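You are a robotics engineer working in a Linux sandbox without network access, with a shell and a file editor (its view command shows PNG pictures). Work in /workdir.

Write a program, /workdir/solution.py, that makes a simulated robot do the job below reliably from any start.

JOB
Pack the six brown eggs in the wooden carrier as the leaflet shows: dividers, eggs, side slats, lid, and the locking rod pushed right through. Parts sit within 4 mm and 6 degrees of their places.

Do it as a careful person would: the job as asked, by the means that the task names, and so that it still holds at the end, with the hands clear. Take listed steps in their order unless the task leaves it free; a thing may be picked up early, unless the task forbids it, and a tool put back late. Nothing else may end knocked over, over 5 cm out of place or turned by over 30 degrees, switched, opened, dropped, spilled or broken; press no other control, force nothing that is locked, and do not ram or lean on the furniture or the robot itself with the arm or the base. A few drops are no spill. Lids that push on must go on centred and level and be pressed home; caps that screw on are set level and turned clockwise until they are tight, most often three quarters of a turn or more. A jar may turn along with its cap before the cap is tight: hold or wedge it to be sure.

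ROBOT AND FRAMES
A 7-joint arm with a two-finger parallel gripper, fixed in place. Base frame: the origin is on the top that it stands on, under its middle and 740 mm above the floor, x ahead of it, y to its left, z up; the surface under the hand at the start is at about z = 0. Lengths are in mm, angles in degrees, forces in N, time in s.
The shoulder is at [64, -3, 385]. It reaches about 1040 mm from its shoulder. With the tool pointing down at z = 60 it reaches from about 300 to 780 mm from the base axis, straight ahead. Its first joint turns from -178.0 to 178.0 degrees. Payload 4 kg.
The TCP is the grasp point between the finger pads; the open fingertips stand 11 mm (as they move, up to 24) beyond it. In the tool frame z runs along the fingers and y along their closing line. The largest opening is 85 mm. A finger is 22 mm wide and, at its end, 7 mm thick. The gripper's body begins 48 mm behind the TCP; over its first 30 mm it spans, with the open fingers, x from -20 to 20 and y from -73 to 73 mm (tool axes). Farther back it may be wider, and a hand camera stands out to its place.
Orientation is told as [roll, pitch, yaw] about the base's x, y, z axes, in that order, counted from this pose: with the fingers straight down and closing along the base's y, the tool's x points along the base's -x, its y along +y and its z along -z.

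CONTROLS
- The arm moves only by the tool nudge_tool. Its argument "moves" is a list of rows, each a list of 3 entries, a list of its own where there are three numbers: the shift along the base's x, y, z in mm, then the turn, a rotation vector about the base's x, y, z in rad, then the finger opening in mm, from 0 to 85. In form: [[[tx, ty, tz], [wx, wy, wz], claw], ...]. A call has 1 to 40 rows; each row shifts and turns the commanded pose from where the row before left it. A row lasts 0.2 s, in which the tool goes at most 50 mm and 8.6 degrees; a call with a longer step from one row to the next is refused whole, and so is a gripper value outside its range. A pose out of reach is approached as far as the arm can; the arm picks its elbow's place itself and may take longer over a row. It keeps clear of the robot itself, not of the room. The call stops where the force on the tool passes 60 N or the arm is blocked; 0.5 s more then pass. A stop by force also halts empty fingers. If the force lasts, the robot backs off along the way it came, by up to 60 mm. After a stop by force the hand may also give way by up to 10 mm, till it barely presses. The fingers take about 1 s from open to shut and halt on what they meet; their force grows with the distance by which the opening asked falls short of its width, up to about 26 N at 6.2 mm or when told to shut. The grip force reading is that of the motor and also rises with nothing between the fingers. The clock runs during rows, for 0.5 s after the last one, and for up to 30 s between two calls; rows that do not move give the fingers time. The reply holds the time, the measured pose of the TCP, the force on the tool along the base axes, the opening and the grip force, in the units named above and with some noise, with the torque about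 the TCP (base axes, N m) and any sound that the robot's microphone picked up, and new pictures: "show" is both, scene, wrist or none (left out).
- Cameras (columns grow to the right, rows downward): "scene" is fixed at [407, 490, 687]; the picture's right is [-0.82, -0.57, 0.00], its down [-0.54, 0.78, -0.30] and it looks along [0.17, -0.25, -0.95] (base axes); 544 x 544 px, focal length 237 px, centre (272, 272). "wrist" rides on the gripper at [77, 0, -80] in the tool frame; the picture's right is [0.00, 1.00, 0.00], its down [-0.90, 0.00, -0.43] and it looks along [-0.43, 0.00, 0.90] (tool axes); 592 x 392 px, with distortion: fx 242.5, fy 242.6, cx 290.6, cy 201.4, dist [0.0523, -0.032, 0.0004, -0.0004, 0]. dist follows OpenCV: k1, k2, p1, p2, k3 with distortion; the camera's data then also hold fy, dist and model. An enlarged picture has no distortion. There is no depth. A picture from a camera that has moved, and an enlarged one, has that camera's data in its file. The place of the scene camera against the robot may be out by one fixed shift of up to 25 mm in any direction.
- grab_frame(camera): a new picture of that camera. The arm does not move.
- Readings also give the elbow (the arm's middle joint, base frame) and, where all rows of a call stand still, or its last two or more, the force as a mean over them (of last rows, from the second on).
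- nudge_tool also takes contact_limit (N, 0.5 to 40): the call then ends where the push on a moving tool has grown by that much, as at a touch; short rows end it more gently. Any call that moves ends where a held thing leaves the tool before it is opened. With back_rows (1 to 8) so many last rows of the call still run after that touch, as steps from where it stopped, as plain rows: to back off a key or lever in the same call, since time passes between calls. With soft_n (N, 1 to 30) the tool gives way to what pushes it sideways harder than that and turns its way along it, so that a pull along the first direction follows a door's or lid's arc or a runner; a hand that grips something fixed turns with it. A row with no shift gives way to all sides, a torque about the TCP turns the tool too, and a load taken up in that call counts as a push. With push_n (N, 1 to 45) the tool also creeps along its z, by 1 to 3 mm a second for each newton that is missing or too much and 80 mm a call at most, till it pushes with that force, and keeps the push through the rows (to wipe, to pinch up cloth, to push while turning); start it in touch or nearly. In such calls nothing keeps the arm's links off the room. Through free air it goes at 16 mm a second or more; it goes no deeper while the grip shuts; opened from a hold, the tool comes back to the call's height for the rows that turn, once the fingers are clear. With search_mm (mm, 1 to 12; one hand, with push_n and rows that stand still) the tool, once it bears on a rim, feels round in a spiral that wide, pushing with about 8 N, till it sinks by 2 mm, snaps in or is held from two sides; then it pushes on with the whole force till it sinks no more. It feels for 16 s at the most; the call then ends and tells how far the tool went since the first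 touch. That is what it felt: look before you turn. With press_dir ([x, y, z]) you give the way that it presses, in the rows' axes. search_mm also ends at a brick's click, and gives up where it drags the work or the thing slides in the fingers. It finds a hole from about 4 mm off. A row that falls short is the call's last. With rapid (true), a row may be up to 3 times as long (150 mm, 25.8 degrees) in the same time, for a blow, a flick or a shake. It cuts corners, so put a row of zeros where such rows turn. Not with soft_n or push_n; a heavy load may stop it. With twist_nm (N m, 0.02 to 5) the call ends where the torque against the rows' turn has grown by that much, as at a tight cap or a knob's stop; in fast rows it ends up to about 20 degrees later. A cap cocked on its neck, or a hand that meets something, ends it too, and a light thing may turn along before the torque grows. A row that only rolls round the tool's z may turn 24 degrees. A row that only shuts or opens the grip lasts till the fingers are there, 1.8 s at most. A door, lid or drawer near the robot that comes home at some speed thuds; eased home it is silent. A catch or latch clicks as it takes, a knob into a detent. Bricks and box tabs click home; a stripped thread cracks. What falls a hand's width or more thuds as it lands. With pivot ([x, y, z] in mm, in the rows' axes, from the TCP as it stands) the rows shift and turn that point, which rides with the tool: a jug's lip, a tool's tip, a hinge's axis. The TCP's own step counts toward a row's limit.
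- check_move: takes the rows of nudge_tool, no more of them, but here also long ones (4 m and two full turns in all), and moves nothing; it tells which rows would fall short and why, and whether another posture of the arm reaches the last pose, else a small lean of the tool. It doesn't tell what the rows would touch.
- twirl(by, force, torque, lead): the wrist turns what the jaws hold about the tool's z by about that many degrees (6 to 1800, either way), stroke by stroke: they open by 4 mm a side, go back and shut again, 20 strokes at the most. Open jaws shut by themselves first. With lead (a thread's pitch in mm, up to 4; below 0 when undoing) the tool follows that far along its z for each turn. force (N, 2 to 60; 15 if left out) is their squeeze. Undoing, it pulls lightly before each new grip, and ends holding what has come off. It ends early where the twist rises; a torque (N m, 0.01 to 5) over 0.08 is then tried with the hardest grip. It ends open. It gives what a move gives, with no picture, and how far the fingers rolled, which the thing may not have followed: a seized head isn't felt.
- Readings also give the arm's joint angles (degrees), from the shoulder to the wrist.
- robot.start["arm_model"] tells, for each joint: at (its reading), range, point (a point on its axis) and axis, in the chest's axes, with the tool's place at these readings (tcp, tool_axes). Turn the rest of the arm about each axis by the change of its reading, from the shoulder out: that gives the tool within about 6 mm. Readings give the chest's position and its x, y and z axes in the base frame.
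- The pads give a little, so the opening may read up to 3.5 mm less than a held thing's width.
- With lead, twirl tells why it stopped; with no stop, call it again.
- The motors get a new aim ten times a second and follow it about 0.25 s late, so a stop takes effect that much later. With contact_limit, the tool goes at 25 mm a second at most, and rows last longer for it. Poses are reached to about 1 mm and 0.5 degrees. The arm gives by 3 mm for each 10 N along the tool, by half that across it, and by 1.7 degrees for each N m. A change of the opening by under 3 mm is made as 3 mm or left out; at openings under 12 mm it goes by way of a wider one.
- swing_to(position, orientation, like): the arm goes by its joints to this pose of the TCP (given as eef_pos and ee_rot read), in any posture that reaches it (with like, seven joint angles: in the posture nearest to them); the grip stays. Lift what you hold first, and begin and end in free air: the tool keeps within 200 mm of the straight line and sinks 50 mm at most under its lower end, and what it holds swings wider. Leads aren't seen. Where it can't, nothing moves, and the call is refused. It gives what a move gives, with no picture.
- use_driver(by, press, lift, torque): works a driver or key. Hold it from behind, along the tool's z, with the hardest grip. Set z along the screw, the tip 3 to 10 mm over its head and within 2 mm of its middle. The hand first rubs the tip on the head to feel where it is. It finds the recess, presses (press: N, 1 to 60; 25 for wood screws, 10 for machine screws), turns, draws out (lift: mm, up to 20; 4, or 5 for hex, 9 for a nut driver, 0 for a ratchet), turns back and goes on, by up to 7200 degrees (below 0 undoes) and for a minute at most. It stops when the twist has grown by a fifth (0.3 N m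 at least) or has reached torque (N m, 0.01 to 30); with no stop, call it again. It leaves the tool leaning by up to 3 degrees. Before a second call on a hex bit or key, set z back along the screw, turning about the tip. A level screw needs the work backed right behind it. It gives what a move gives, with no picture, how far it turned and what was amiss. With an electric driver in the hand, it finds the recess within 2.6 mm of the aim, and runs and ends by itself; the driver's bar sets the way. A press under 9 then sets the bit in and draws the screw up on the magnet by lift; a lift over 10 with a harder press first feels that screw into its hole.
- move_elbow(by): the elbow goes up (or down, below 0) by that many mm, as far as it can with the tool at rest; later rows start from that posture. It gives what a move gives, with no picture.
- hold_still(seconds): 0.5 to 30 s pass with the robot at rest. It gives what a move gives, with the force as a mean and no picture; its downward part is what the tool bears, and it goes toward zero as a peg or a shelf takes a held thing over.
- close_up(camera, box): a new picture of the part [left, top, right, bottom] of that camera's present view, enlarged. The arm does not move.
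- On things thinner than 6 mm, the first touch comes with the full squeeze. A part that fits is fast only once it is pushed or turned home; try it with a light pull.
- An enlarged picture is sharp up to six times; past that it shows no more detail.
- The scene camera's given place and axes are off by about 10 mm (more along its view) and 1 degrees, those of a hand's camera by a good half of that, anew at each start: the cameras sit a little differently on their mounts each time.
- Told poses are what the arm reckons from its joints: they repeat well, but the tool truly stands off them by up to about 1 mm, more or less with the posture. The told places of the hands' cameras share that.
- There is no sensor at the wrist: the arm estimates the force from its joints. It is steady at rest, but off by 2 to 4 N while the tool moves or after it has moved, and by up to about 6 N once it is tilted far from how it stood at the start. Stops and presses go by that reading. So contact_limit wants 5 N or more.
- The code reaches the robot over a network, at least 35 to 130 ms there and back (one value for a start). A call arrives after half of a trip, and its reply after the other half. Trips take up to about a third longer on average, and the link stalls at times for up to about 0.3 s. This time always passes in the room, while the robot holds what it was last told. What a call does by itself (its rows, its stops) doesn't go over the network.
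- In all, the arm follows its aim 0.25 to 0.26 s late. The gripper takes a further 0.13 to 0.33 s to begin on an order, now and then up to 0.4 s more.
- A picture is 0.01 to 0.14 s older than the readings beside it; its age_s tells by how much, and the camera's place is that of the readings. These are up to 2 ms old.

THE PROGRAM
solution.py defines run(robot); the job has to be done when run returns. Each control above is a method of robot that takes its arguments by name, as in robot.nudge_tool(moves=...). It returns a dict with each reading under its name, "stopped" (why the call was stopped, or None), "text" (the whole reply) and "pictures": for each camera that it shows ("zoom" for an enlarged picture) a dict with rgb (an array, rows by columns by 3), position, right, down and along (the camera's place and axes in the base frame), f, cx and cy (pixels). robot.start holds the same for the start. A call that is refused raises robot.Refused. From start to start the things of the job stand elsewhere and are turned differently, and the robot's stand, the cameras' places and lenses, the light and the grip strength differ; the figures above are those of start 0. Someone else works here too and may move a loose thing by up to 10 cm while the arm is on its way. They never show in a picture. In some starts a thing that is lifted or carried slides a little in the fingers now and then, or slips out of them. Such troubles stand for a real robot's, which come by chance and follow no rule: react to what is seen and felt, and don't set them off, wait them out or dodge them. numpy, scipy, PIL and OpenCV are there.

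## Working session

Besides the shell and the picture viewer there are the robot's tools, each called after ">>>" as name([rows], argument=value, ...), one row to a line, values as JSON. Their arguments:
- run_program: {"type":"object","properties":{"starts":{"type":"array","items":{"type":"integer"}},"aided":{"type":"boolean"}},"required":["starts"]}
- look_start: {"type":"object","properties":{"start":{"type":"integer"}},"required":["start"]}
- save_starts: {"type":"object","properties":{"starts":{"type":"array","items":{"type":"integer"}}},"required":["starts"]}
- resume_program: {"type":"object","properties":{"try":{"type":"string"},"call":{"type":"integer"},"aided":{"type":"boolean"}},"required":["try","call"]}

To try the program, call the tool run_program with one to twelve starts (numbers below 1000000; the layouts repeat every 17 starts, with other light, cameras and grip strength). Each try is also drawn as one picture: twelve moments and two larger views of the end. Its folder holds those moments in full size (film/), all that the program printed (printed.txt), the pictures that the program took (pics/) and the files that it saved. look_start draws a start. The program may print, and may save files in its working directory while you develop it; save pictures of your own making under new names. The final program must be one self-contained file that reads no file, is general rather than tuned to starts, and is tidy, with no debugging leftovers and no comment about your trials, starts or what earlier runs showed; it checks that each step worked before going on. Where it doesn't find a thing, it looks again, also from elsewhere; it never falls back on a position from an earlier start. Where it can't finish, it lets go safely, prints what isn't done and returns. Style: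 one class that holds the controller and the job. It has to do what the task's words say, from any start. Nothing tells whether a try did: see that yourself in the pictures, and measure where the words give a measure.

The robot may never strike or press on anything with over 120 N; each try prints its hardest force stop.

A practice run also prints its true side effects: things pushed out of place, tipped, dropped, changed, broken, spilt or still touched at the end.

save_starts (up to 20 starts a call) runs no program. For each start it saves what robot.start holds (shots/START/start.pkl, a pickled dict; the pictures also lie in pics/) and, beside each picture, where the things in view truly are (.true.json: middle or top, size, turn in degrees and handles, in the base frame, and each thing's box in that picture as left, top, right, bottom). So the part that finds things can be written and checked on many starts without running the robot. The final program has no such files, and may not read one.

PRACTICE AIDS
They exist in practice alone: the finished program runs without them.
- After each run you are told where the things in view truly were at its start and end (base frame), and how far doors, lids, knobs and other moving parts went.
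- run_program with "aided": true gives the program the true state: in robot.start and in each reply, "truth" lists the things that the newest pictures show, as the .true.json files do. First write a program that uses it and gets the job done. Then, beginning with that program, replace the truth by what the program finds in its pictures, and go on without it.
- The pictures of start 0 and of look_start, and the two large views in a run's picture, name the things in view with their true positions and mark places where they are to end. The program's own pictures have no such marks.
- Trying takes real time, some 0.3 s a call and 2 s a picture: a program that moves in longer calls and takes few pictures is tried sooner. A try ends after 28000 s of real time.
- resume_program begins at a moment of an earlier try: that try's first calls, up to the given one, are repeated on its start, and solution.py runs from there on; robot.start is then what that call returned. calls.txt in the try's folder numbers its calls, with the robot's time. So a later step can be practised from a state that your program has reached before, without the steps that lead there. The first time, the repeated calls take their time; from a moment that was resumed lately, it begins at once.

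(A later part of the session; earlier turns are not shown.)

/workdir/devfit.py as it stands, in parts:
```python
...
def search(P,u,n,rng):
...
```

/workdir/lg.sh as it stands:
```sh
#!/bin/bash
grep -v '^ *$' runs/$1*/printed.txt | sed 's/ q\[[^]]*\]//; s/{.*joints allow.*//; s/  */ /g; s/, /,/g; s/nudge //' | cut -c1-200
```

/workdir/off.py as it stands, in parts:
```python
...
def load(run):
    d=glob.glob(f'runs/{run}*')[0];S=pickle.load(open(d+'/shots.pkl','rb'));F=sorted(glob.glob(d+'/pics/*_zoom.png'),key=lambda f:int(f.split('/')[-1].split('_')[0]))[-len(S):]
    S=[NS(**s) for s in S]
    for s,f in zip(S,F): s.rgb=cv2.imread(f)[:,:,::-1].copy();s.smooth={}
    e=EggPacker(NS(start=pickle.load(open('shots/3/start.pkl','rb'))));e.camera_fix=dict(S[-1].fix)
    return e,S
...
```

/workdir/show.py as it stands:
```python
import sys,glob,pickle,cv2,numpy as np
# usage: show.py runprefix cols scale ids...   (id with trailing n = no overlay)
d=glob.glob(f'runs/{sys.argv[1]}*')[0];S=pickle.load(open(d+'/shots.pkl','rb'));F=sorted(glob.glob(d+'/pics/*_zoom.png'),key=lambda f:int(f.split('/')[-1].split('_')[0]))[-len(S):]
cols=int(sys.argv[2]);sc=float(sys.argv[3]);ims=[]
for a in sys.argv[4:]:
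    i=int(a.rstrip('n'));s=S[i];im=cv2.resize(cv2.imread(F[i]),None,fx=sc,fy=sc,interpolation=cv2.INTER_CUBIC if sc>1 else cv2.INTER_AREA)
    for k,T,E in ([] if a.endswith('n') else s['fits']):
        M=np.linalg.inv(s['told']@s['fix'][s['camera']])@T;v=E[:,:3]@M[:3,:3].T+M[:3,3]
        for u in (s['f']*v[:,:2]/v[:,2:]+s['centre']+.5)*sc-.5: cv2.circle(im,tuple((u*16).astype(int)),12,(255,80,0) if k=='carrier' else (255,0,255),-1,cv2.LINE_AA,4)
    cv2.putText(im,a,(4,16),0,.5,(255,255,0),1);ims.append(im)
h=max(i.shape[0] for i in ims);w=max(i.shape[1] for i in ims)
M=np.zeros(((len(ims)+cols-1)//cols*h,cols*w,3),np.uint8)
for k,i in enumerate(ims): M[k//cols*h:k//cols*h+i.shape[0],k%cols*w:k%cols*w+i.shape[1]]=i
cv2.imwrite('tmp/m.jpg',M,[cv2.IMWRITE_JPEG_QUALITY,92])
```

>>> run_program(starts=[1,2,4,5,6,7,8,13], aided=true)

```text
start 1: the program ran to its end; ended at 211 s after 147 calls; force stops 0; side effects: none; picture: runs/008_start1/film.png
truly, at the start (base frame, mm): egg carrier middle [451.0, 47.0, 64.0], turned 51.0 degrees; long divider middle [326.0, -171.0, 24.0], turned 49.0 degrees; short divider middle [387.0, -223.0, 24.0], turned 49.0 degrees; side slat middle [296.0, -145.0, 26.0], turned 49.0 degrees; short divider middle [356.0, -197.0, 24.0], turned 49.0 degrees; side slat middle [265.0, -119.0, 26.0], turned 49.0 degrees; brown egg middle [648.0, 182.0, 37.0], turned 31.0 degrees; brown egg middle [712.0, 222.0, 37.0], turned 31.0 degrees; brown egg middle [776.0, 261.0, 37.0], turned 31.0 degrees; brown egg middle [687.0, 119.0, 37.0], turned 31.0 degrees; brown egg middle [751.0, 158.0, 37.0], turned 31.0 degrees; brown egg middle [815.0, 197.0, 37.0], turned 31.0 degrees; carrier lid middle [628.0, 348.0,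 15.0], turned 45.0 degrees; locking rod middle [252.0, 22.0, 28.0], turned -48.0 degrees; carrier leaflet middle [300.0, 288.0, 133.0], turned 46.0 degrees
truly, at the end (base frame, mm): egg carrier middle [452.0, 47.0, 64.0], turned 52.0 degrees; long divider middle [451.0, 46.0, 26.0], turned 52.0 degrees; short divider middle [433.0, 24.0, 26.0], turned -49.0 degrees; side slat middle [295.0, -145.0, 26.0], turned 49.0 degrees; short divider middle [469.0, 70.0, 26.0], turned -38.0 degrees; side slat middle [265.0, -119.0, 26.0], turned 49.0 degrees; brown egg middle [437.0, -16.0, 35.0], turned 68.0 degrees; brown egg middle [712.0, 222.0, 37.0], turned 31.0 degrees; brown egg middle [776.0, 261.0, 37.0], turned 31.0 degrees; brown egg middle [469.0, 27.0, 30.0], turned 142.0 degrees; brown egg middle [751.0, 158.0, 37.0], turned 31.0 degrees; brown egg middle [815.0, 197.0, 37.0], turned 31.0 degrees; carrier lid middle [628.0, 348.0, 15.0], turned 45.0 degrees; locking rod middle [252.0, 22.0, 28.0], turned -48.0 degrees; rod rest middle [251.0, 21.0, 15.0], turned 42.0 degrees; carrier leaflet middle [300.0, 288.0, 133.0], turned 46.0 degrees

start 2: the program ran to its end; ended at 497 s after 362 calls; force stops 0; side effects: carrier rod is still touched; picture: runs/008_start2/film.png
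truly, at the start (base frame, mm): egg carrier middle [503.0, 100.0, 64.0], turned 40.0 degrees; long divider middle [360.0, -98.0, 24.0], turned 71.0 degrees; short divider middle [435.0, -125.0, 24.0], turned 71.0 degrees; side slat middle [322.0, -85.0, 26.0], turned 71.0 degrees; short divider middle [398.0, -112.0, 24.0], turned 71.0 degrees; side slat middle [284.0, -72.0, 26.0], turned 71.0 degrees; brown egg middle [679.0, 211.0, 37.0], turned 42.0 degrees; brown egg middle [735.0, 261.0, 37.0], turned 42.0 degrees; brown egg middle [791.0, 311.0, 37.0], turned 42.0 degrees; brown egg middle [729.0, 155.0, 37.0], turned 42.0 degrees; brown egg middle [785.0, 205.0, 37.0], turned 42.0 degrees; brown egg middle [841.0, 255.0, 37.0], turned 42.0 degrees; carrier lid middle [603.0, 317.0, 15.0], turned 44.0 degrees; locking rod middle [208.0, 0.0, 28.0], turned -42.0 degrees; carrier leaflet middle [307.0, 294.0, 133.0], turned 45.0 degrees; egg board middle [760.0, 233.0, 7.0], turned 42.0 degrees
truly, at the end (base frame, mm): egg carrier middle [503.0, 100.0, 64.0], turned 40.0 degrees; side slat middle [540.0, 52.0, 72.0], turned 40.0 degrees; carrier lid middle [505.0, 101.0, 103.0], turned 39.0 degrees; locking rod middle [330.0, -44.0, 110.0], turned 127.0 degrees; slotted board middle [361.0, -99.0, 9.0], turned 71.0 degrees; rod rest middle [208.0, -1.0, 15.0], turned 48.0 degrees; carrier leaflet middle [307.0, 294.0, 133.0], turned 45.0 degrees

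start 4: the program ran to its end; ended at 483 s after 335 calls; force stops 0; side effects: carrier rod is still touched; picture: runs/008_start4/film.png
truly, at the start (base frame, mm): egg carrier middle [483.0, 117.0, 64.0], turned 29.0 degrees; long divider middle [341.0, -148.0, 24.0], turned 71.0 degrees; short divider middle [417.0, -174.0, 24.0], turned 71.0 degrees; side slat middle [303.0, -136.0, 26.0], turned 71.0 degrees; short divider middle [379.0, -161.0, 24.0], turned 71.0 degrees; side slat middle [265.0, -123.0, 26.0], turned 71.0 degrees; brown egg middle [680.0, 197.0, 37.0], turned 46.0 degrees; brown egg middle [732.0, 251.0, 37.0], turned 46.0 degrees; brown egg middle [785.0, 305.0, 37.0], turned 46.0 degrees; brown egg middle [733.0, 145.0, 37.0], turned 46.0 degrees; brown egg middle [786.0, 199.0, 37.0], turned 46.0 degrees; brown egg middle [838.0, 252.0, 37.0], turned 46.0 degrees; carrier lid middle [634.0, 424.0, 15.0], turned 24.0 degrees; locking rod middle [200.0, -55.0, 28.0], turned -48.0 degrees; carrier leaflet middle [279.0, 254.0, 133.0], turned 51.0 degrees
truly, at the end (base frame, mm): egg carrier middle [482.0, 117.0, 64.0], turned 29.0 degrees; locking rod middle [273.0, 1.0, 136.0], turned -156.0 degrees; rod rest middle [198.0, -55.0, 15.0], turned 41.0 degrees; slotted board middle [340.0, -148.0, 9.0], turned 71.0 degrees; carrier leaflet middle [279.0, 254.0, 133.0], turned 51.0 degrees

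start 5: the program ran to its end; ended at 113 s after 68 calls; force stops 0; side effects: none; picture: runs/008_start5/film.png
truly, at the start (base frame, mm): egg carrier middle [447.0, 58.0, 64.0], turned 17.0 degrees; long divider middle [297.0, -185.0, 24.0], turned 47.0 degrees; short divider middle [355.0, -240.0, 24.0], turned 47.0 degrees; side slat middle [267.0, -158.0, 26.0], turned 47.0 degrees; short divider middle [326.0, -213.0, 24.0], turned 47.0 degrees; side slat middle [238.0, -131.0, 26.0], turned 47.0 degrees; brown egg middle [637.0, 171.0, 37.0], turned 35.0 degrees; brown egg middle [698.0, 214.0, 37.0], turned 35.0 degrees; brown egg middle [759.0, 258.0, 37.0], turned 35.0 degrees; brown egg middle [680.0, 110.0, 37.0], turned 35.0 degrees; brown egg middle [741.0, 153.0, 37.0], turned 35.0 degrees; brown egg middle [802.0, 196.0, 37.0], turned 35.0 degrees; carrier lid middle [613.0, 348.0, 15.0], turned 42.0 degrees; locking rod middle [186.0, -48.0, 28.0], turned -45.0 degrees; carrier leaflet middle [275.0, 283.0, 133.0], turned 46.0 degrees; rod rest middle [185.0, -48.0, 15.0], turned 45.0 degrees
truly, at the end (base frame, mm): egg carrier middle [447.0, 58.0, 64.0], turned 17.0 degrees; long divider middle [447.0, 57.0, 26.0], turned 17.0 degrees; short divider middle [354.0, -239.0, 24.0], turned 47.0 degrees; side slat middle [267.0, -158.0, 26.0], turned 47.0 degrees; short divider middle [325.0, -212.0, 24.0], turned 47.0 degrees; side slat middle [238.0, -130.0, 26.0], turned 47.0 degrees; brown egg middle [637.0, 171.0, 37.0], turned 35.0 degrees; brown egg middle [698.0, 214.0, 37.0], turned 35.0 degrees; brown egg middle [759.0, 258.0, 37.0], turned 35.0 degrees; brown egg middle [680.0, 110.0, 37.0], turned 35.0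 degrees; brown egg middle [741.0, 153.0, 37.0], turned 35.0 degrees; brown egg middle [802.0, 196.0, 37.0], turned 35.0 degrees; carrier lid middle [613.0, 348.0, 15.0], turned 42.0 degrees; locking rod middle [186.0, -48.0, 28.0], turned -45.0 degrees; carrier leaflet middle [275.0, 283.0, 133.0], turned 46.0 degrees; rod rest middle [185.0, -48.0, 15.0], turned 45.0 degrees

start 6: the program ran to its end; ended at 218 s after 144 calls; force stops 0; side effects: carrier egg4 on the floor; picture: runs/008_start6/film.png
truly, at the start (base frame, mm): egg carrier middle [486.0, 70.0, 64.0], turned 47.0 degrees; long divider middle [350.0, -117.0, 24.0], turned 25.0 degrees; short divider middle [384.0, -189.0, 24.0], turned 25.0 degrees; side slat middle [333.0, -81.0, 26.0], turned 25.0 degrees; short divider middle [367.0, -153.0, 24.0], turned 25.0 degrees; side slat middle [316.0, -45.0, 26.0], turned 25.0 degrees; brown egg middle [673.0, 204.0, 37.0], turned 47.0 degrees; brown egg middle [724.0, 259.0, 37.0], turned 47.0 degrees; brown egg middle [776.0, 314.0, 37.0], turned 47.0 degrees; brown egg middle [728.0, 153.0, 37.0], turned 47.0 degrees; brown egg middle [779.0, 208.0, 37.0], turned 47.0 degrees; brown egg middle [830.0, 262.0, 37.0], turned 47.0 degrees; carrier lid middle [563.0, 315.0, 15.0], turned 50.0 degrees; locking rod middle [237.0, 13.0, 28.0], turned -30.0 degrees; carrier leaflet middle [291.0, 348.0, 133.0], turned 44.0 degrees; egg board middle [751.0, 233.0, 7.0], turned 47.0 degrees
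truly, at the end (base frame, mm): egg carrier middle [486.0, 70.0, 64.0], turned 47.0 degrees; long divider middle [486.0, 70.0, 26.0], turned 47.0 degrees; short divider middle [466.0, 49.0, 26.0], turned -44.0 degrees; side slat middle [333.0, -81.0, 26.0], turned 25.0 degrees; short divider middle [506.0, 91.0, 26.0], turned -44.0 degrees; side slat middle [316.0, -45.0, 26.0], turned 25.0 degrees; brown egg middle [467.0, 7.0, 35.0], turned 74.0 degrees; brown egg middle [724.0, 259.0, 37.0], turned 47.0 degrees; brown egg middle [776.0, 314.0, 37.0], turned 47.0 degrees; brown egg middle [693.0, 113.0, 24.0], turned -20.0 degrees; brown egg middle [779.0, 208.0, 37.0], turned 47.0 degrees; brown egg middle [830.0, 262.0, 37.0], turned 47.0 degrees; carrier lid middle [563.0, 315.0, 15.0], turned 50.0 degrees; locking rod middle [237.0, 13.0, 28.0], turned -29.0 degrees; egg board middle [751.0, 233.0, 7.0], turned 47.0 degrees; slotted board middle [350.0, -117.0, 9.0], turned 25.0 degrees

start 7: the program ran to its end; ended at 473 s after 344 calls; force stops 0; side effects: none; picture: runs/008_start7/film.png
truly, at the start (base frame, mm): egg carrier middle [493.0, 37.0, 64.0], turned 73.0 degrees; long divider middle [341.0, -185.0, 24.0], turned 50.0 degrees; short divider middle [403.0, -237.0, 24.0], turned 50.0 degrees; side slat middle [310.0, -160.0, 26.0], turned 50.0 degrees; short divider middle [372.0, -211.0, 24.0], turned 50.0 degrees; side slat middle [279.0, -134.0, 26.0], turned 50.0 degrees; brown egg middle [655.0, 153.0, 37.0], turned 50.0 degrees; brown egg middle [703.0, 211.0, 37.0], turned 50.0 degrees; brown egg middle [750.0, 268.0, 37.0], turned 50.0 degrees; brown egg middle [713.0, 105.0, 37.0], turned 50.0 degrees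; brown egg middle [761.0, 163.0, 37.0], turned 50.0 degrees; brown egg middle [808.0, 221.0, 37.0], turned 50.0 degrees; carrier lid middle [622.0, 341.0, 15.0], turned 43.0 degrees; locking rod middle [165.0, -91.0, 28.0], turned -44.0 degrees; slotted board middle [341.0, -185.0, 9.0], turned 50.0 degrees
truly, at the end (base frame, mm): egg carrier middle [492.0, 33.0, 64.0], turned 72.0 degrees; brown egg middle [712.0, 106.0, 37.0], turned 56.0 degrees; brown egg middle [759.0, 164.0, 37.0], turned 57.0 degrees; brown egg middle [807.0, 222.0, 37.0], turned 55.0 degrees; carrier lid middle [492.0, 33.0, 104.0], turned 72.0 degrees; locking rod middle [165.0, -91.0, 28.0], turned -44.0 degrees; rod rest middle [164.0, -92.0, 15.0], turned 46.0 degrees; slotted board middle [339.0, -184.0, 9.0], turned 50.0 degrees; carrier leaflet middle [297.0, 287.0, 133.0], turned 45.0 degrees

start 8: the program ran to its end; ended at 433 s after 304 calls; force stops 0; side effects: none; picture: runs/008_start8/film.png
truly, at the start (base frame, mm): egg carrier middle [470.0, 81.0, 64.0], turned 24.0 degrees; long divider middle [319.0, -140.0, 24.0], turned 29.0 degrees; short divider middle [358.0, -210.0, 24.0], turned 29.0 degrees; side slat middle [299.0, -106.0, 26.0], turned 29.0 degrees; short divider middle [338.0, -175.0, 24.0], turned 29.0 degrees; side slat middle [279.0, -71.0, 26.0], turned 29.0 degrees; brown egg middle [642.0, 147.0, 37.0], turned 49.0 degrees; brown egg middle [691.0, 203.0, 37.0], turned 49.0 degrees; brown egg middle [741.0, 259.0, 37.0], turned 49.0 degrees; brown egg middle [698.0, 97.0, 37.0], turned 49.0 degrees; brown egg middle [748.0, 153.0, 37.0], turned 49.0 degrees; brown egg middle [797.0, 210.0, 37.0], turned 49.0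 degrees; carrier lid middle [626.0, 390.0, 15.0], turned 21.0 degrees; locking rod middle [227.0, 25.0, 28.0], turned -43.0 degrees; carrier leaflet middle [238.0, 292.0, 133.0], turned 49.0 degrees; egg board middle [719.0, 178.0, 7.0], turned 49.0 degrees
truly, at the end (base frame, mm): egg carrier middle [460.0, 78.0, 64.0], turned 24.0 degrees; long divider middle [461.0, 78.0, 26.0], turned 24.0 degrees; short divider middle [434.0, 67.0, 41.0], turned -67.0 degrees; side slat middle [432.0, 133.0, 72.0], turned 24.0 degrees; short divider middle [488.0, 90.0, 41.0], turned -66.0 degrees; side slat middle [485.0, 23.0, 56.0], turned 24.0 degrees; brown egg middle [641.0, 147.0, 37.0], turned 48.0 degrees; brown egg middle [691.0, 203.0, 37.0], turned 49.0 degrees; brown egg middle [741.0, 259.0, 37.0], turned 47.0 degrees; brown egg middle [698.0, 97.0, 37.0], turned 50.0 degrees; brown egg middle [747.0, 154.0, 37.0], turned 49.0 degrees; brown egg middle [797.0, 210.0, 37.0], turned 48.0 degrees; carrier lid middle [626.0, 390.0, 15.0], turned 21.0 degrees; locking rod middle [227.0, 25.0, 28.0], turned -43.0 degrees; egg board middle [719.0, 178.0, 7.0], turned 49.0 degrees; carrier leaflet middle [238.0, 292.0, 133.0], turned 49.0 degrees

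start 13: the program ran to its end; ended at 200 s after 132 calls; force stops 0; side effects: none; picture: runs/008_start13/film.png
truly, at the start (base frame, mm): egg carrier middle [487.0, 74.0, 64.0], turned 68.0 degrees; long divider middle [300.0, -199.0, 24.0], turned 43.0 degrees; short divider middle [354.0, -258.0, 24.0], turned 43.0 degrees; side slat middle [273.0, -169.0, 26.0], turned 43.0 degrees; short divider middle [327.0, -228.0, 24.0], turned 43.0 degrees; side slat middle [246.0, -140.0, 26.0], turned 43.0 degrees; brown egg middle [665.0, 166.0, 37.0], turned 55.0 degrees; brown egg middle [708.0, 227.0, 37.0], turned 55.0 degrees; brown egg middle [752.0, 288.0, 37.0], turned 55.0 degrees; brown egg middle [726.0, 122.0, 37.0], turned 55.0 degrees; brown egg middle [770.0, 184.0, 37.0], turned 55.0 degrees; brown egg middle [813.0, 245.0, 37.0], turned 55.0 degrees; carrier lid middle [604.0, 343.0, 15.0], turned 42.0 degrees; locking rod middle [225.0, 14.0, 28.0], turned -48.0 degrees; carrier leaflet middle [281.0, 326.0, 133.0], turned 48.0 degrees; rod rest middle [224.0, 14.0, 15.0], turned 42.0 degrees
truly, at the end (base frame, mm): egg carrier middle [490.0, 71.0, 64.0], turned 70.0 degrees; long divider middle [491.0, 72.0, 26.0], turned 70.0 degrees; short divider middle [481.0, 45.0, 26.0], turned -20.0 degrees; side slat middle [273.0, -169.0, 26.0], turned 43.0 degrees; short divider middle [500.0, 99.0, 26.0], turned -21.0 degrees; side slat middle [246.0, -140.0, 26.0], turned 43.0 degrees; brown egg middle [502.0, 7.0, 33.0], turned 144.0 degrees; brown egg middle [708.0, 227.0, 37.0], turned 55.0 degrees; brown egg middle [752.0, 288.0, 37.0], turned 55.0 degrees; brown egg middle [726.0, 122.0, 37.0], turned 55.0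 degrees; brown egg middle [770.0, 184.0, 37.0], turned 55.0 degrees; brown egg middle [813.0, 245.0, 37.0], turned 55.0 degrees; carrier lid middle [604.0, 343.0, 15.0], turned 42.0 degrees; locking rod middle [225.0, 14.0, 28.0], turned -48.0 degrees; rod rest middle [224.0, 14.0, 15.0], turned 42.0 degrees; slotted board middle [300.0, -199.0, 9.0], turned 43.0 degrees
```

```bash
cd /workdir && cat > ev.py <<'E'
# compact event view: held-part truth vs estimate, stops, results
import sys,glob,re,pickle,numpy as np
N={"carrier": "egg carrier", "long": "long divider", "short": "short divider", "slat": "side slat", "egg": "brown egg", "lid": "carrier lid", "rod": "locking rod"}
for d in sorted(glob.glob(f'runs/{sys.argv[1]}*')):
    print('==',d)
    for l in open(d+'/printed.txt'):
        l=re.sub(r'\s+',' ',l).strip()
        if l.startswith('#') and 'stopped' in l: print(' ',l.split()[0],re.search(r' p\[.*?\]',l)[0],re.search(r' w\S+',l)[0],l[l.index('stopped')+8:][:60])
        elif l.startswith('ERROR'): print(l[:5],l[-110:])
        elif l and not re.match(r'#|fit|TRUTH|settle|FIND|CAL',l): print(' ',re.sub(r'(\.\d)\d+',r'\1',l)[:150])
E
python3 ev.py 008
```

```text
== runs/008_start1
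  RESULT long [-0.0 -0.5 1.5 0.1 0.4 -0.2]
  RESULT short [ 3.0 0.3 1.7 -0.2 0.1 -0.2]
  RESULT short [ 1.4 0.4 0.7 -0.2 0.0 0.3]
  drop -1.1
  RESULT egg [-0.3 2.1 -0.0 0.0 -2.1 -4.3]
  #145  p[484.6, 42.6, 195.7]  w35.2 in row 13: the held thing left the tool; the commanded pose 
ERROR 393. 20. 108.] (stopped in row 13: the held thing left the tool; the commanded pose is now the measured one) |
== runs/008_start13
  RESULT long [ 0.0 -0.3 1.5 -0.1 -0.5 -0.4]
  RESULT short [-0.0 -0.0 5.1 -0.0 -0.3 -0.1]
  RESULT short [ 0.6 -0.1 4.6 -0.3 -0.1 0.1]
  #130  p[492.0, 8.9, 137.4]  w35.2 in row 20: the held thing left the tool; the commanded pose 
ERROR [492. 9. 108.] (stopped in row 20: the held thing left the tool; the commanded pose is now the measured one) |
== runs/008_start2
  RESULT long [ 0.7 -0.4 1.0 0.1 -0.1 -0.0]
  RESULT short [ 1.4 0.7 1.6 -0.4 0.1 0.0]
  RESULT short [ 0.7 0.6 1.0 -0.3 0.1 0.2]
  drop -1.2
  RESULT egg [ -1.6 0.2 -0.2 -0.2 -11.0 1.9]
  drop -0.2
  RESULT egg [-3.1 0.5 -0.6 -0.2 -7.0 3.9]
  drop -0.2
  RESULT egg [-0.6 1.1 -0.3 -0. -0.6 0.0]
  drop -0.1
  RESULT egg [-0.9 0.9 -0.2 0.0 -2.3 -1.6]
  drop 1.0
  RESULT egg [ 0.0 1.9 0.0 0.0 -2. -4.8]
  drop 0.4
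  RESULT egg [-0.7 1.2 -0.3 0.0 -2.2 -2.9]
  RESULT slat [ 3.9 -0.0 -1.9 -0.0 1.1 -0.1]
  #312  p[533.9, 48.2, 96.4]  w4.8 in row 5: the force on the tool changed by as much as was as
  RESULT slat [-1.6 0.2 16.7 2.3 2.0 0.5]
  #339  p[502.9, 99.5, 132.4]  w16.0 in row 8: the force on the tool changed by as much as was as
  RESULT lid [ 1.7 -1.6 29.7 -1.1 1.6 -0.1]
ERROR  File "solution.py", line 600, in see_held | raise RuntimeError("carrier lost") | RuntimeError: carrier lost |
== runs/008_start4
  #40  p[479.4, 114.9, 48.5]  w4.0 in row 7: the force on the tool changed by as much as was as
  RESULT long [-0.1 -0.0 1.0 -0.0 0.1 -0.3]
  RESULT short [ 0.6 0.5 3.5 -0.1 -0.0 -0.3]
  RESULT short [ 1.2 -0.0 1.1 0.0 0.1 0.0]
  drop -0.5
  RESULT egg [-2.0 -0.0 0.3 -0.0 -4.2 1.9]
  drop -0.1
  RESULT egg [-0.2 0.1 -0.4 -0. 1.7 0.0]
  drop -0.0
  RESULT egg [-0.8 0.1 -0.4 -0. 0.7 -0.7]
  drop 1.3
  RESULT egg [-0.3 0.0 -0.7 -0.0 2.7 -0.2]
  #197  p[778.5, 302.1, 78.0]  w34.8 in row 4: the held thing left the tool; the commanded pose i
  drop -1.1
  RESULT egg [ 0. 0. 0. -0. 0. 0.]
  drop 0.2
  RESULT egg [-0.2 0.8 0.1 -0.0 0.8 -2.2]
  #252  p[463.1, 174.4, 92.7]  w4.8 in row 6: the force on the tool changed by as much as was as
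  RESULT slat [-5.8 1.0 15.9 -1.8 3.6 -0.3]
  RESULT slat [ 4.4 0.7 0.7 0.0 -1.0 0.3]
  #313  p[482.9, 113.9, 127.3]  w16.4 in row 9: the force on the tool changed by as much as was as
  RESULT lid [ 0.1 -0.3 19.4 -0.2 0.3 1.0]
ERROR  File "solution.py", line 600, in see_held | raise RuntimeError("carrier lost") | RuntimeError: carrier lost |
== runs/008_start5
  RESULT long [-0.1 -0.0 1.7 -0.1 0.0 0.4]
  #60  p[338.5, -256.3, 83.1]  w0.0 in row 6: the held thing left the tool; the commanded pose i
ERROR ^^^^ | File "solution.py", line 606, in see_held | raise RuntimeError("held lost") | RuntimeError: held lost |
== runs/008_start6
  RESULT long [-0.5 -0.2 0.8 0.0 0.0 0.0]
  RESULT short [ 1.1 0.5 0.8 -0.3 0.0 0.0]
  #98  p[488.0, 107.5, 48.0]  w4.0 in row 7: the force on the tool changed by as much as was as
  RESULT short [ 1.3 -0.3 1.7 -0.2 -0.1 -0.1]
  drop 0.2
  RESULT egg [-0.6 -0.2 -0.4 0. 0.8 0.1]
  #142  p[565.5, 89.4, 193.8]  w34.8 in row 12: the held thing left the tool; the commanded pose 
ERROR 424. 47. 108.] (stopped in row 12: the held thing left the tool; the commanded pose is now the measured one) |
== runs/008_start7
  RESULT long [-0.6 0.2 1.9 0.0 -0.5 -0.3]
  RESULT short [ 1.3 0.5 0.8 -0.0 0.0 -0.0]
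  RESULT short [ 0.8 0.0 1.5 -0.2 -0.5 -0.1]
  drop -0.8
  RESULT egg [ 0.1 0.2 0.5 -0. 2.1 -0.0]
  #155  p[711.2, 104.9, 84.3]  w34.5 in row 5: the held thing left the tool; the commanded pose i
  drop 2.4
  RESULT egg [-1.3 -1.9 0.8 0. -0.2 1.5]
  drop 0.7
  RESULT egg [-0.7 0.3 -0.5 0.0 -2.1 -3.0]
  #191  p[758.8, 165.3, 77.0]  w33.1 in row 4: the held thing left the tool; the commanded pose i
  drop -0.5
  RESULT egg [-1.4 1.1 0.5 0. -0.0 -0.3 ]
  drop 1.6
  RESULT egg [ 0.6 -0.0 0.0 -0.0 2.2 -0.6]
  #227  p[803.1, 222.0, 79.3]  w34.1 in row 4: the held thing left the tool; the commanded pose i
  drop -0.8
  RESULT egg [ 1.4 -2.2 0.2 0.0 -1.8 -0.1]
  #272  p[438.2, 56.1, 87.4]  w4.8 in row 6: the force on the tool changed by as much as was as
  RESULT slat [-1.8 -2.9 17.0 -1.1 3.6 -0.7]
  #310  p[553.1, 26.8, 92.7]  w4.8 in row 5: the force on the tool changed by as much as was as
  RESULT slat [-0.5 -0.3 15.7 1.4 5.6 0.5]
  #334  p[491.6, 35.5, 133.3]  w17.2 in row 9: the force on the tool changed by as much as was as
  RESULT lid [ 2.3 0.1 16.4 -0.2 1.0 -0.8]
ERROR o {target[:3, 3].round()} ({self.stopped})") | RuntimeError: the arm did not get to [ 134. -129. 93.] (None) |
== runs/008_start8
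  #47  p[467.4, 80.0, 47.1]  w3.8 in row 7: the force on the tool changed by as much as was as
  RESULT long [ 0.9 0.1 2.7 -0.0 0.4 -0.2]
  #74  p[434.7, 86.1, 70.4]  w3.8 in row 3: the force on the tool changed by as much as was as
  RESULT short [-1.6 1.5 18.4 0.8 0.0 -0.1]
  #111  p[485.7, 110.9, 57.7]  w3.8 in row 3: the force on the tool changed by as much as was as
  RESULT short [-0.4 0.5 17.7 0.9 0.3 -0. ]
  drop 11.0
  RESULT egg [-0. 0. -0. 0. 0. 0.]
  drop -0.4
  RESULT egg [ 0. -0. 0. 0. 0. 0.]
  drop 9.3
  RESULT egg [-0. 0. 0. -0. 0. -0.]
  drop -2.8
  RESULT egg [ 0. 0. 0. -0. 0. 0.]
  drop -3.6
  RESULT egg [ 0. 0. -0. 0. 0. 0.]
  drop -3.1
  RESULT egg [ 0. 0. 0. -0. 0. -0.]
  #258  p[442.8, 138.1, 90.8]  w4.8 in row 5: the force on the tool changed by as much as was as
  RESULT slat [-3.3 1.3 13.1 -2.1 3.6 -0.2]
  RESULT slat [ 0.8 -0.5 -0.5 0.0 -0.3 0.4]
ERROR to {target[:3, 3].round()} ({self.stopped})") | RuntimeError: the arm did not get to [585. 432. 169.] (None) |
```

```bash
cd /workdir && for s in 1 2 4 6 7 8 13; do echo "== $s"; grep '^ #' runs/008_start$s/printed.txt | python3 -c "
import sys,re
o=''
for l in sys.stdin:
    m=re.search(r' w([\d.]+) g([\d.]+)',l);w=float(m[1])
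    if 30<w<42.5:o+=f'{w}/{float(m[2]):.0f} '
    elif o and o[-1]!='|':o+='|'
print(o[:420])"; done; ./lg.sh 008_start5 | sed -n '/#57 /,$p' | cut -c1-150 | head -14
```

```text
== 1
37.6/6 37.6/6 37.6/6 37.6/6 37.6/6 |37.6/6 37.6/6 35.2/0 
== 2
38.0/12 38.0/12 38.0/12 38.0/12 38.0/12 38.0/12 38.0/12 38.0/12 |38.0/12 38.0/12 38.0/12 38.0/12 38.0/12 38.0/11 38.0/12 38.0/12 38.0/11 |37.6/11 37.6/12 37.6/12 37.6/11 37.6/12 37.6/11 |38.4/15 38.4/15 38.4/16 38.4/15 38.4/16 38.4/16 |37.2/11 37.2/10 37.2/10 37.2/10 37.2/11 37.2/10 |37.6/11 37.6/10 37.6/10 37.6/10 37.6/10 37.6/10 37.6/10 37.6/11 37.6/11 37.6/10 37.6/10 |40.0/0 40.0/0 40.0/0 40.0/0 40.0/0 |34.4/0 34.
== 4
38.0/7 38.0/8 38.0/7 38.0/8 38.0/8 38.0/8 |38.0/9 38.0/9 38.0/9 38.0/9 38.0/9 |38.0/10 38.0/9 38.0/9 38.0/9 38.0/10 38.0/10 38.0/10 38.0/10 38.0/10 38.0/10 |37.6/7 37.6/7 37.6/7 37.6/8 37.6/6 37.6/7 37.6/7 37.6/7 37.6/7 |36.8/4 34.8/0 34.8/0 34.8/0 34.8/0 34.8/0 |37.2/5 36.8/4 36.8/4 36.8/3 36.8/4 36.8/4 36.8/4 |40.0/0 40.0/0 40.0/0 40.0/0 40.0/0 |34.4/0 34.4/0 34.4/0 34.4/0 |
== 6
38.8/10 38.8/11 38.8/11 38.8/11 38.8/11 38.8/11 38.8/11 |38.8/12 38.8/11 34.8/0 
== 7
38.4/12 38.4/11 38.4/11 38.4/11 38.4/11 38.4/11 |37.2/9 34.5/0 34.5/0 34.5/0 34.5/0 34.5/0 34.5/0 |38.0/12 38.0/12 38.0/12 38.0/12 38.0/13 |37.6/10 33.1/0 33.1/0 33.1/0 33.1/0 33.1/0 |37.6/10 37.6/10 37.6/10 37.6/10 37.6/10 37.6/10 |36.4/6 34.1/0 34.1/0 34.1/0 34.1/0 |40.0/0 40.0/0 40.0/0 |34.5/0 34.5/0 34.5/0 34.5/0 |
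== 8
35.5/0 35.2/0 35.2/0 35.2/0 35.2/0 35.2/0 |35.5/0 35.2/0 35.2/0 35.2/0 35.2/0 35.2/0 |35.8/1 35.2/0 35.2/0 35.2/0 35.2/0 35.2/0 |35.8/1 35.2/0 35.2/0 35.2/0 35.2/0 35.2/0 |35.5/1 35.2/0 35.2/0 35.2/0 35.2/0 |35.5/0 35.2/0 35.2/0 35.2/0 35.2/0 |
== 13
38.0/8 37.6/9 35.2/0 
 #57 t96.2 p[337.7,-256.0,67.1] r[-0.1,21.7,-133.2] F[-0.1,-0.3,-0.7] M[0.3,-0.09,0.06] w23.9 g0.1 
 settle 3 [[-0.37,0.51,-0.49]]
 #58 t97.9 p[338.1,-255.8,44.8] r[0.0,21.7,-133.2] F[1.7,-0.7,0.4] M[0.25,0.24,0.22] w23.9 g0.0 
 #59 t99.9 p[338.1,-255.7,44.9] r[0.0,21.7,-133.2] F[1.8,-0.9,0.1] M[0.29,0.23,0.22] w4.1 g37.0 
 #60 t101.5 p[338.5,-256.3,83.1] r[0.0,21.7,-133.2] F[0.7,0.0,-0.2] M[0.29,0.14,-0.12] w0.0 g33.0 stopped in row 6: the held thing left the tool; the 
 fit short [20] sup 0.32 d[-0.02 0.71 0. 0.08 -0. -0. ] -> [ 354.53 -238.72 48.41 46.88 0.01 -0. ] hand [ 9.28 0.35 -41.03 0.09 21.71 0.03]
 #62 t110.3 p[413.4,72.5,195.0] r[-0.1,21.6,106.9] F[2.3,1.0,-1.1] M[0.03,0.34,-0.13] w0.0 g32.5 
 #63 t112.1 p[412.9,73.6,129.7] r[0.2,21.8,106.4] F[1.3,0.9,0.6] M[0.05,0.42,0.1] w0.0 g33.4 
 fit carrier [21,22] sup 0.86 d[ 0.37 -0.44 -0.09 -0.02 -0.23 0.23] -> [446.95 58.32 -0.27 16.48 0.06 0.19] 
 fit short [21,22,23] sup 0.29 d[-11.85 -0.26 7.96 0.06 -2.24 0.03] -> [415.59 61.88 102.99 -73.61 -2.34 -0.16] hand [ 1.23 -0.63 -29.26 0.06 19.46 0.
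ERROR FLOOR_Z),-90),22,-15) | ~~~~~~~~~~~~~~~~^^^^^^^^^^^^^^^^^^^^^^^^^^^^^^^^^^^^^^^^^^^^^^^^^^^ | File "solution.py",line 637,in place_plate | self.
```

```bash
cd /workdir && for s in 1 2 4 5 6 7 8 13; do echo "== $s $(./lg.sh 008_start$s | grep -E '^CAL')"; ./lg.sh 008_start$s | grep -A8 -E '^CAL' | grep 'fit carrier' | cut -c1-75;  ./lg.sh 008_start$s | sed -n '/FIND egg/,$p' | grep 'TRUTH brown' | awk '{print $4,$6}' | grep -E ',3[0-9]\]' | tr '\n' ' '; echo; done; python3 show.py 008_start8 3 0.85 0 1 2 3 4 7
```

```text
== 1 

== 2 CAL [ 3.23 -1.68 -4.94 0.77 0.47 0.16] [503.78 99.41 -0.85 39.71 0.06 0.05]
 fit carrier [5] sup 0.87 d[ 3.91 2.09 13.04 1.03 -0.42 0.49] -> [505.48 10
 fit carrier [6] sup 0.87 d[-0.2 -0. 0.2 0.02 -0.01 0.05] -> [503.63 99.28 
 fit carrier [7] sup 0.86 d[-0.04 0. 0.03 0.01 0.01 0.02] -> [503.75 99.38 
[476,40,34] 11 [476,39,34] 18 [438,83,34] 16 [521,78,35] 0 [483,122,35] 3 [564,117,35] 7 [521,78,35] 2 [527,160,35] 4 
== 4 CAL [ 0.95 -2.74 3.83 0.69 0.16 -0.27] [482.98 116.16 -0.25 28.05 0.06 0.01]
 fit carrier [5] sup 0.89 d[ 9. -9.28 2.66 -0.24 -0.68 -0.11] -> [495.29 11
 fit carrier [6] sup 0.88 d[ 0.1 0.02 -0.06 0. -0.06 -0.02] -> [483.06 116.
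 fit carrier [7] sup 0.88 d[-0.02 0. 0.02 -0. 0. 0. ] -> [482.96 116.15 -0.
[443,62,34] 19 [418,114,35] 2 [496,91,35] 1 [469,142,35] 3 [785,304,37] 3 [519,170,35] 3 
== 5 CAL [ 1.72 4.41 -14.48 0.6 -0.05 -0.08] [446.98 58.57 -0.03 16.37 0.16 0.02]
 fit carrier [5] sup 0.92 d[ 1.37 17.79 16.53 0.54 -0.6 0.04] -> [443.33 76
 fit carrier [6] sup 0.88 d[ 0.1 0. -0.03 -0.01 -0. 0.01] -> [447.07 58.6 -
 fit carrier [7] sup 0.89 d[ 0.01 0.01 -0.02 -0. 0. -0. ] -> [446.98 58.58 

== 6 CAL [-1.56 2.04 0.91 0.46 -0.61 -0.13] [485.56 69.03 0.1 46.21 0.12 0.02]
 fit carrier [5] sup 0.89 d[ 4.83 -10.26 -5.24 -0.87 -0.32 -0.01] -> [496.3
 fit carrier [6] sup 0.85 d[ 0.5 0.34 -0.39 -0.02 -0.05 0.01] -> [485.66 69
 fit carrier [7] sup 0.85 d[-0.01 0.01 0. -0. 0. 0.01] -> [485.55 69.03 0.1
[467,7,35] 1 
== 7 CAL [-4.21 0.71 1.81 0.28 -0.29 -0.57] [492.69 38.25 0.12 72.63 -0.03 0.05]
 fit carrier [5] sup 0.90 d[ 4.86 2.36 5.79 0.59 0.29 -0.26] -> [491.9 43.6
 fit carrier [6] sup 0.88 d[-0.08 -0.02 -0.05 -0.01 0. -0.01] -> [492.69 38
 fit carrier [7] sup 0.89 d[ 0.03 0.01 0.02 -0. -0. 0.01] -> [492.69 38.29 
[504,-28,35] 3 [503,-32,35] 3 [518,23,35] 4 [759,164,37] 2 [536,79,35] 5 
== 8 CAL [-4.49 -1.58 7.91 1.45 0.34 -0.24] [470.13 80.49 -2.42 22.64 0.07 -0.02]
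 fit carrier [5] sup 0.78 d[ 3.1 -16.2 -6.76 1.15 -0.64 -0.16] -> [479.22 6
 fit carrier [6] sup 0.74 d[ 0.17 0.11 0.06 0.11 -0.13 -0. ] -> [470.25 80.
 fit carrier [7] sup 0.74 d[ 0. -0.02 -0.01 0. -0. -0. ] -> [470.14 80.48 -
[641,147,37] 4 
== 13 CAL [-7.32 -6.52 -6.51 0.01 0.15 -0.02] [487.16 73.73 -1.27 68.09 0.15 -0.02]
 fit carrier [5] sup 0.92 d[-3.67 25.43 8.47 1.06 -0.12 1.01] -> [462.21 79
 fit carrier [6] sup 0.91 d[ 0.12 0.08 -0.14 -0. -0.01 0.04] -> [487.13 73.
 fit carrier [7] sup 0.91 d[-0.02 0.01 0.01 0. -0. 0. ] -> [487.15 73.72 -1
[502,7,33] 49 
```

View /workdir/tmp/m.jpg

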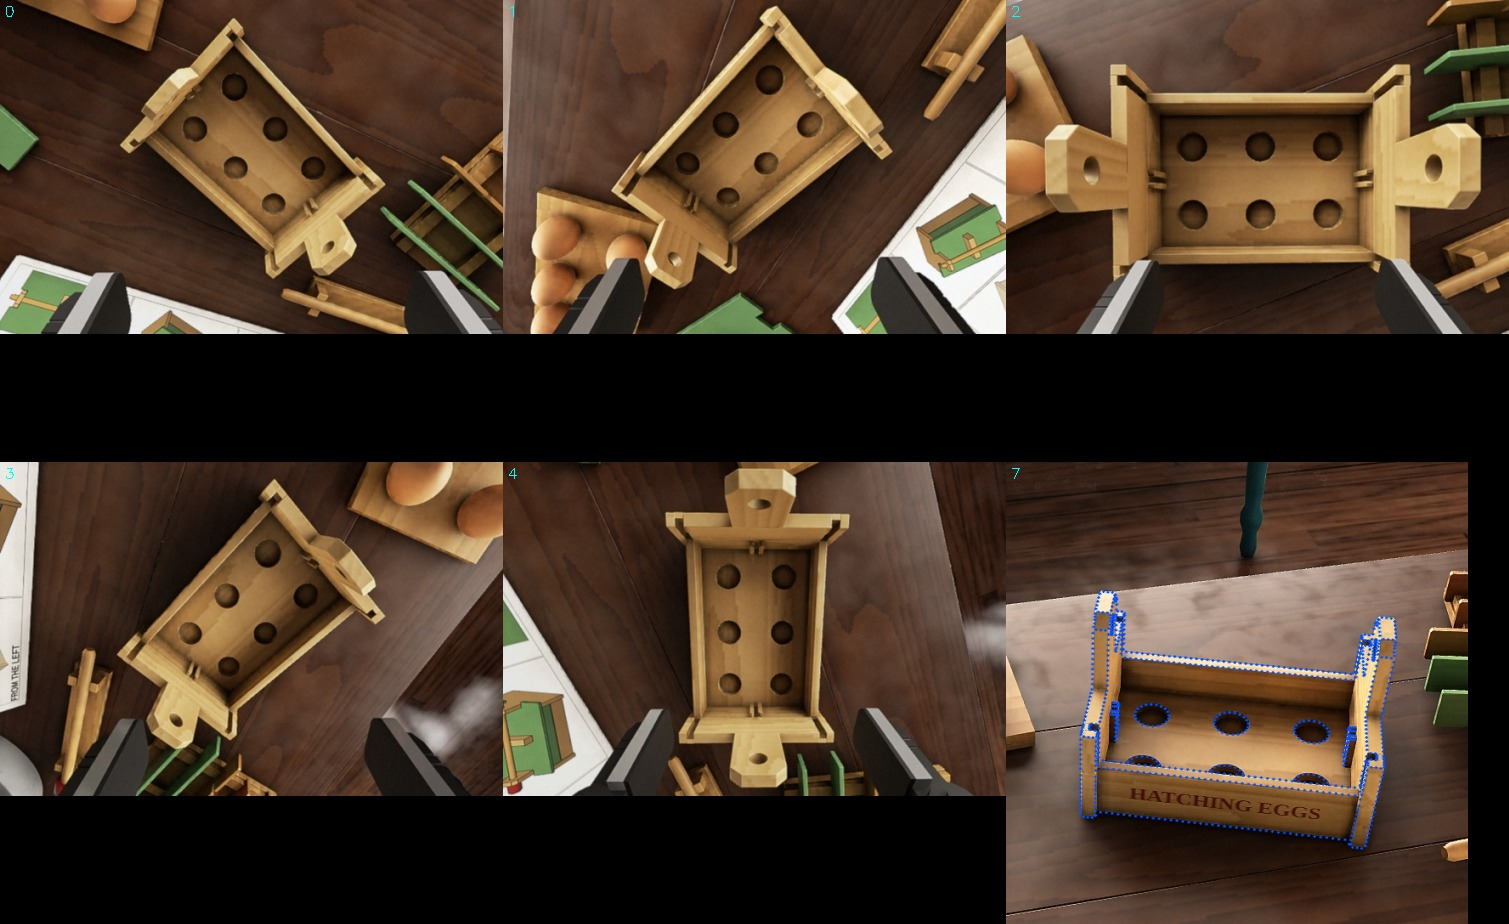

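```bash
cd /workdir && ./lg.sh 008_start8 | grep -v settle | sed -n '/FIND long/,/FIND short/p' | cut -c1-160 | grep -v -E '#(3[5-9]|4[0-4]) '; ./lg.sh 008_start8 | sed -n '/FIND egg/,$p' | sed -n '9,24p' | cut -c1-150
```

```text
FIND long
 #19 t45.0 p[302.5,-149.7,158.6] r[-0.1,10.1,-150.9] F[1.5,0.6,0.6] M[-0.18,0.21,0.02] w85.1 g0.0 
 fit long [8] sup 0.81 d[-0.38 -1.5 -0.79 -0.92 -0.03 -0.16] -> [ 319.39 -141.49 9.21 28.08 -0.03 -0.16] 
 #21 t47.9 p[317.0,-143.0,105.8] r[0.2,12.0,-151.9] F[-0.7,1.3,1.0] M[-0.25,-0.1,-0.04] w23.7 g0.1 
 fit long [9] sup 0.85 d[ 0.07 1.02 -0.78 0.02 -0.04 -0.04] -> [ 318.98 -140.56 8.42 28.09 -0.07 -0.21] 
 #23 t49.7 p[316.9,-141.5,80.1] r[0.2,12.0,-151.9] F[1.1,-0.4,2.5] M[0.03,0.16,-0.04] w23.7 g0.1 
 #24 t50.9 p[317.1,-142.2,67.2] r[0.2,12.0,-151.9] F[0.8,0.3,0.8] M[-0.05,0.05,-0.01] w23.7 g0.0 
 #25 t52.1 p[317.1,-142.1,67.3] r[0.3,12.0,-151.9] F[-0.8,-0.3,1.6] M[-0.05,-0.05,-0.05] w23.7 g0.0 
 #26 t53.3 p[316.2,-141.1,66.8] r[0.2,12.0,-151.9] F[-0.1,-0.7,2.3] M[0.0,-0.06,-0.04] w23.7 g0.0 
 #27 t54.5 p[317.9,-141.6,66.8] r[0.3,12.0,-151.9] F[0.9,0.6,1.0] M[-0.04,-0.01,-0.04] w23.7 g0.0 
 #28 t55.7 p[317.4,-141.7,67.3] r[0.3,12.0,-151.9] F[-1.4,1.2,0.8] M[-0.11,-0.22,-0.17] w23.7 g0.0 
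 #29 t57.4 p[317.2,-141.9,44.9] r[0.2,12.0,-151.9] F[0.1,0.8,2.4] M[-0.14,0.04,-0.08] w23.7 g0.0 
 #30 t59.0 p[317.1,-141.8,45.0] r[0.2,12.0,-151.8] F[-0.4,0.9,2.6] M[-0.05,0.01,-0.04] w3.8 g19.0 
 #31 t61.0 p[316.8,-141.7,85.8] r[0.3,12.0,-151.9] F[-0.4,0.1,0.7] M[-0.04,-0.07,-0.1] w3.8 g19.4 
 TRUTH long divider [319,-141,65] 28.0 0
 fit long [10] sup 0.73 d[ 0. -0.65 -0. -0.88 0. 0. ] -> [ 319.01 -141.08 49.22 27.16 -0.07 -0.29] hand [ -5.41 -0.31 -36.25 -0.9 11.93 -0.19]
 #33 t67.8 p[467.4,79.6,129.6] r[0.0,12.1,-156.5] F[0.3,0.7,1.8] M[-0.17,0.04,0.0] w3.8 g19.7 
 TRUTH long divider [469,80,109] 23.0 0
 fit carrier [11,12] sup 0.86 d[-0.08 0.64 -0.33 -0.02 0.11 -0.02] -> [469.81 81.04 -2.74 22.62 0.19 -0.04] 
 fit long [11,12,13] sup 0.80 d[ 0.38 0.22 -0.06 -0.31 0.03 0.13] -> [469.91 80.59 92.96 22.31 -0.14 0.13] hand [ -5.05 -0.09 -36.39 -1.22 11.96 -0.13]
 TRUTH long divider [469,80,58] 24.0 0
 fit carrier [14,15] sup 0.82 d[-0.49 -0.16 -0.69 0.03 -0.01 -0.05] -> [469.41 80.71 -3.44 22.65 0.18 -0.09] 
 fit long [14,15,16] sup 0.80 d[-0.32 0.23 -0.23 -0.01 0.1 -0.06] -> [468.95 80.67 42.63 22.8 0.06 0.07] hand [ -5.41 0.14 -36.55 -1.23 12.05 -0.19]
 #45 t76.0 p[467.1,80.0,75.7] r[0.5,11.8,-156.0] F[-1.5,1.2,1.4] M[-0.32,-0.17,-0.01] w3.8 g19.6 
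 #46 t77.4 p[467.5,80.0,68.0] r[0.5,11.8,-155.9] F[1.5,0.7,-0.3] M[-0.17,0.25,0.03] w3.8 g19.7 
 #47 t79.6 p[467.4,80.0,47.1] r[0.5,11.9,-155.9] F[-1.3,-1.1,2.3] M[-0.02,-0.16,0.06] w3.8 g19.1 stopped in row 7: the force on the tool changed by as much as w
 #48 t81.2 p[467.4,80.0,47.0] r[0.5,11.9,-155.9] F[-1.2,-0.8,1.9] M[-0.05,-0.12,0.06] w14.1 g0.0 
 #49 t82.8 p[467.7,80.1,87.2] r[0.5,11.9,-155.9] F[-0.2,0.1,1.6] M[-0.09,-0.04,-0.13] w14.1 g0.1 
 #50 t85.6 p[420.3,58.1,206.7] r[-0.1,24.9,-155.7] F[0.7,2.1,1.2] M[-0.29,0.13,-0.14] w14.1 g0.0 
 TRUTH long divider [469,80,26] 24.0 0
 fit carrier [17] sup 0.84 d[-0.08 -0.59 1.33 0.1 -0.03 0.2 ] -> [469.57 80.13 -2.1 22.75 0.15 0.11] 
 fit long [17] sup 0.73 d[ 0.74 -0.47 2.49 -0.1 0.49 0.31] -> [470.38 80.63 12.71 22.69 0.63 -0.11] 
RESULT long [ 0.9 0.17 2.72 -0.05 0.48 -0.22]
FIND short
 fit egg [38,39] sup 0.95 d[ 0.61 2.4 2.3 -0. -0.01 0.01] -> [640.58 149.04 39.3 49. -0.01 0.01] 
 fit egg [38,39] sup 0.81 d[-0.12 0.34 2.05 0. -0.01 0. ] -> [690.66 203.14 39.05 49. -0.01 0. ] 
 fit egg [38,39] sup 0.65 d[-1.74 -0.56 3.11 0. 0. -0.01] -> [740.29 257.32 40.11 49. 0. -0.01] 
 fit egg [38,39] sup 0.65 d[-0.52 3.41 1.23 -0. 0.01 -0.01] -> [695.09 98.85 38.23 49. 0.01 -0.01] 
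 fit egg [38,39] sup 0.65 d[-1.91 2.41 1.49 0. 0. -0.01] -> [744.93 153.13 38.49 49. 0. -0.01] 
 fit egg [38,39] sup 0.67 d[-3.52 0.29 2.81 -0. 0. -0.03] -> [794.47 207.53 39.81 49. 0. -0.03] 
 #126 t195.3 p[639.8,149.0,137.8] r[0.1,0.0,-165.6] F[0.5,1.0,0.4] M[-0.17,0.09,-0.02] w58.2 g0.1 
 fit egg [40] sup 0.39 d[-0.74 -1.68 -0.08 -0. 0.01 -0. ] -> [641.36 147.38 39.22 49. 0.01 0. ] 
 #128 t197.0 p[639.5,148.5,103.3] r[0.1,0.0,-165.6] F[0.1,0.8,0.4] M[-0.13,0.06,0.0] w58.2 g0.0 
 #129 t198.2 p[640.4,149.2,90.0] r[0.1,0.0,-165.6] F[0.5,0.5,0.8] M[-0.08,0.03,0.01] w58.2 g0.0 
 settle 1 [[-0.14,0.17,0.06]]
 #130 t199.9 p[640.1,148.3,67.5] r[0.1,0.0,-165.6] F[-1.3,0.6,1.2] M[-0.06,-0.17,0.11] w58.2 g0.1 
 #131 t201.7 p[639.7,148.4,68.6] r[0.2,0.1,-165.6] F[-0.7,0.0,0.7] M[-0.16,-0.17,0.1] w35.5 g0.3 
 #132 t203.5 p[639.6,149.1,88.2] r[0.1,0.0,-165.6] F[0.7,0.4,0.0] M[-0.04,0.13,-0.06] w35.2 g0.1 
 TRUTH brown egg [641,147,37] 48.0 4
 fit egg [41] sup 0.37 d[ 0.99 -1.68 -1.69 0. 0.06 -0.05] -> [641.8 148.4 57.21 14.39 0.16 0.05] hand [ 1.95 -1.17 -30.99 -0.01 0.16 0.15]
```

```bash
cd /workdir && python3 - <<'E'
import json,glob
for s in range(17):
    f=glob.glob(f'shots/{s}/pics/*scene*.true.json')[0];T=json.load(open(f));T=T if isinstance(T,list) else T.get('things',T)
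    d={}
    for t in T: d.setdefault(t['name'],set()).add(tuple(int(a) for a in t['size']))
    print(s,[(k.split()[0][:5],sorted(v)) for k,v in d.items() if k in('brown egg','egg carrier','side slat','carrier lid')])
E
python3 show.py 008_start8 3 0.85 38 39 40 41 15 17
```

```text
0 [('egg', [(190, 140, 128)]), ('side', [(180, 5, 31)]), ('brown', [(43, 43, 56)]), ('carri', [(200, 140, 30)])]
1 [('egg', [(190, 140, 128)]), ('side', [(180, 5, 31)]), ('brown', [(43, 43, 56)]), ('carri', [(200, 140, 30)])]
2 [('egg', [(190, 140, 128)]), ('side', [(180, 5, 31)]), ('brown', [(43, 43, 56)]), ('carri', [(200, 140, 30)])]
3 [('egg', [(190, 140, 128)]), ('side', [(180, 5, 31)]), ('brown', [(43, 43, 56)]), ('carri', [(200, 140, 30)])]
4 [('egg', [(190, 140, 128)]), ('side', [(180, 5, 31)]), ('brown', [(43, 43, 56)]), ('carri', [(200, 140, 30)])]
5 [('egg', [(190, 140, 128)]), ('side', [(180, 5, 31)]), ('brown', [(43, 43, 56)]), ('carri', [(200, 140, 30)])]
6 [('egg', [(190, 140, 128)]), ('side', [(180, 5, 31)]), ('brown', [(43, 43, 56)]), ('carri', [(200, 140, 30)])]
7 [('egg', [(190, 140, 128)]), ('side', [(180, 5, 31)]), ('brown', [(43, 43, 56)]), ('carri', [(200, 140, 30)])]
8 [('egg', [(190, 140, 128)]), ('side', [(180, 5, 31)]), ('brown', [(43, 43, 56)]), ('carri', [(200, 140, 30)])]
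9 [('egg', [(190, 140, 128)]), ('side', [(180, 5, 31)]), ('brown', [(43, 43, 56)]), ('carri', [(200, 140, 30)])]
10 [('egg', [(190, 140, 128)]), ('side', [(180, 5, 31)]), ('brown', [(43, 43, 56)]), ('carri', [(200, 140, 30)])]
11 [('egg', [(190, 140, 128)]), ('side', [(180, 5, 31)]), ('brown', [(43, 43, 56)]), ('carri', [(200, 140, 30)])]
12 [('egg', [(190, 140, 128)]), ('side', [(180, 5, 31)]), ('brown', [(43, 43, 56)]), ('carri', [(200, 140, 30)])]
13 [('egg', [(190, 140, 128)]), ('side', [(180, 5, 31)]), ('brown', [(43, 43, 56)]), ('carri', [(200, 140, 30)])]
14 [('egg', [(190, 140, 128)]), ('side', [(180, 5, 31)]), ('brown', [(43, 43, 56)]), ('carri', [(200, 140, 30)])]
15 [('egg', [(190, 140, 128)]), ('side', [(180, 5, 31)]), ('brown', [(43, 43, 56)]), ('carri', [(200, 140, 30)])]
16 [('egg', [(190, 140, 128)]), ('side', [(180, 5, 31)]), ('brown', [(43, 43, 56)]), ('carri', [(200, 140, 30)])]
```

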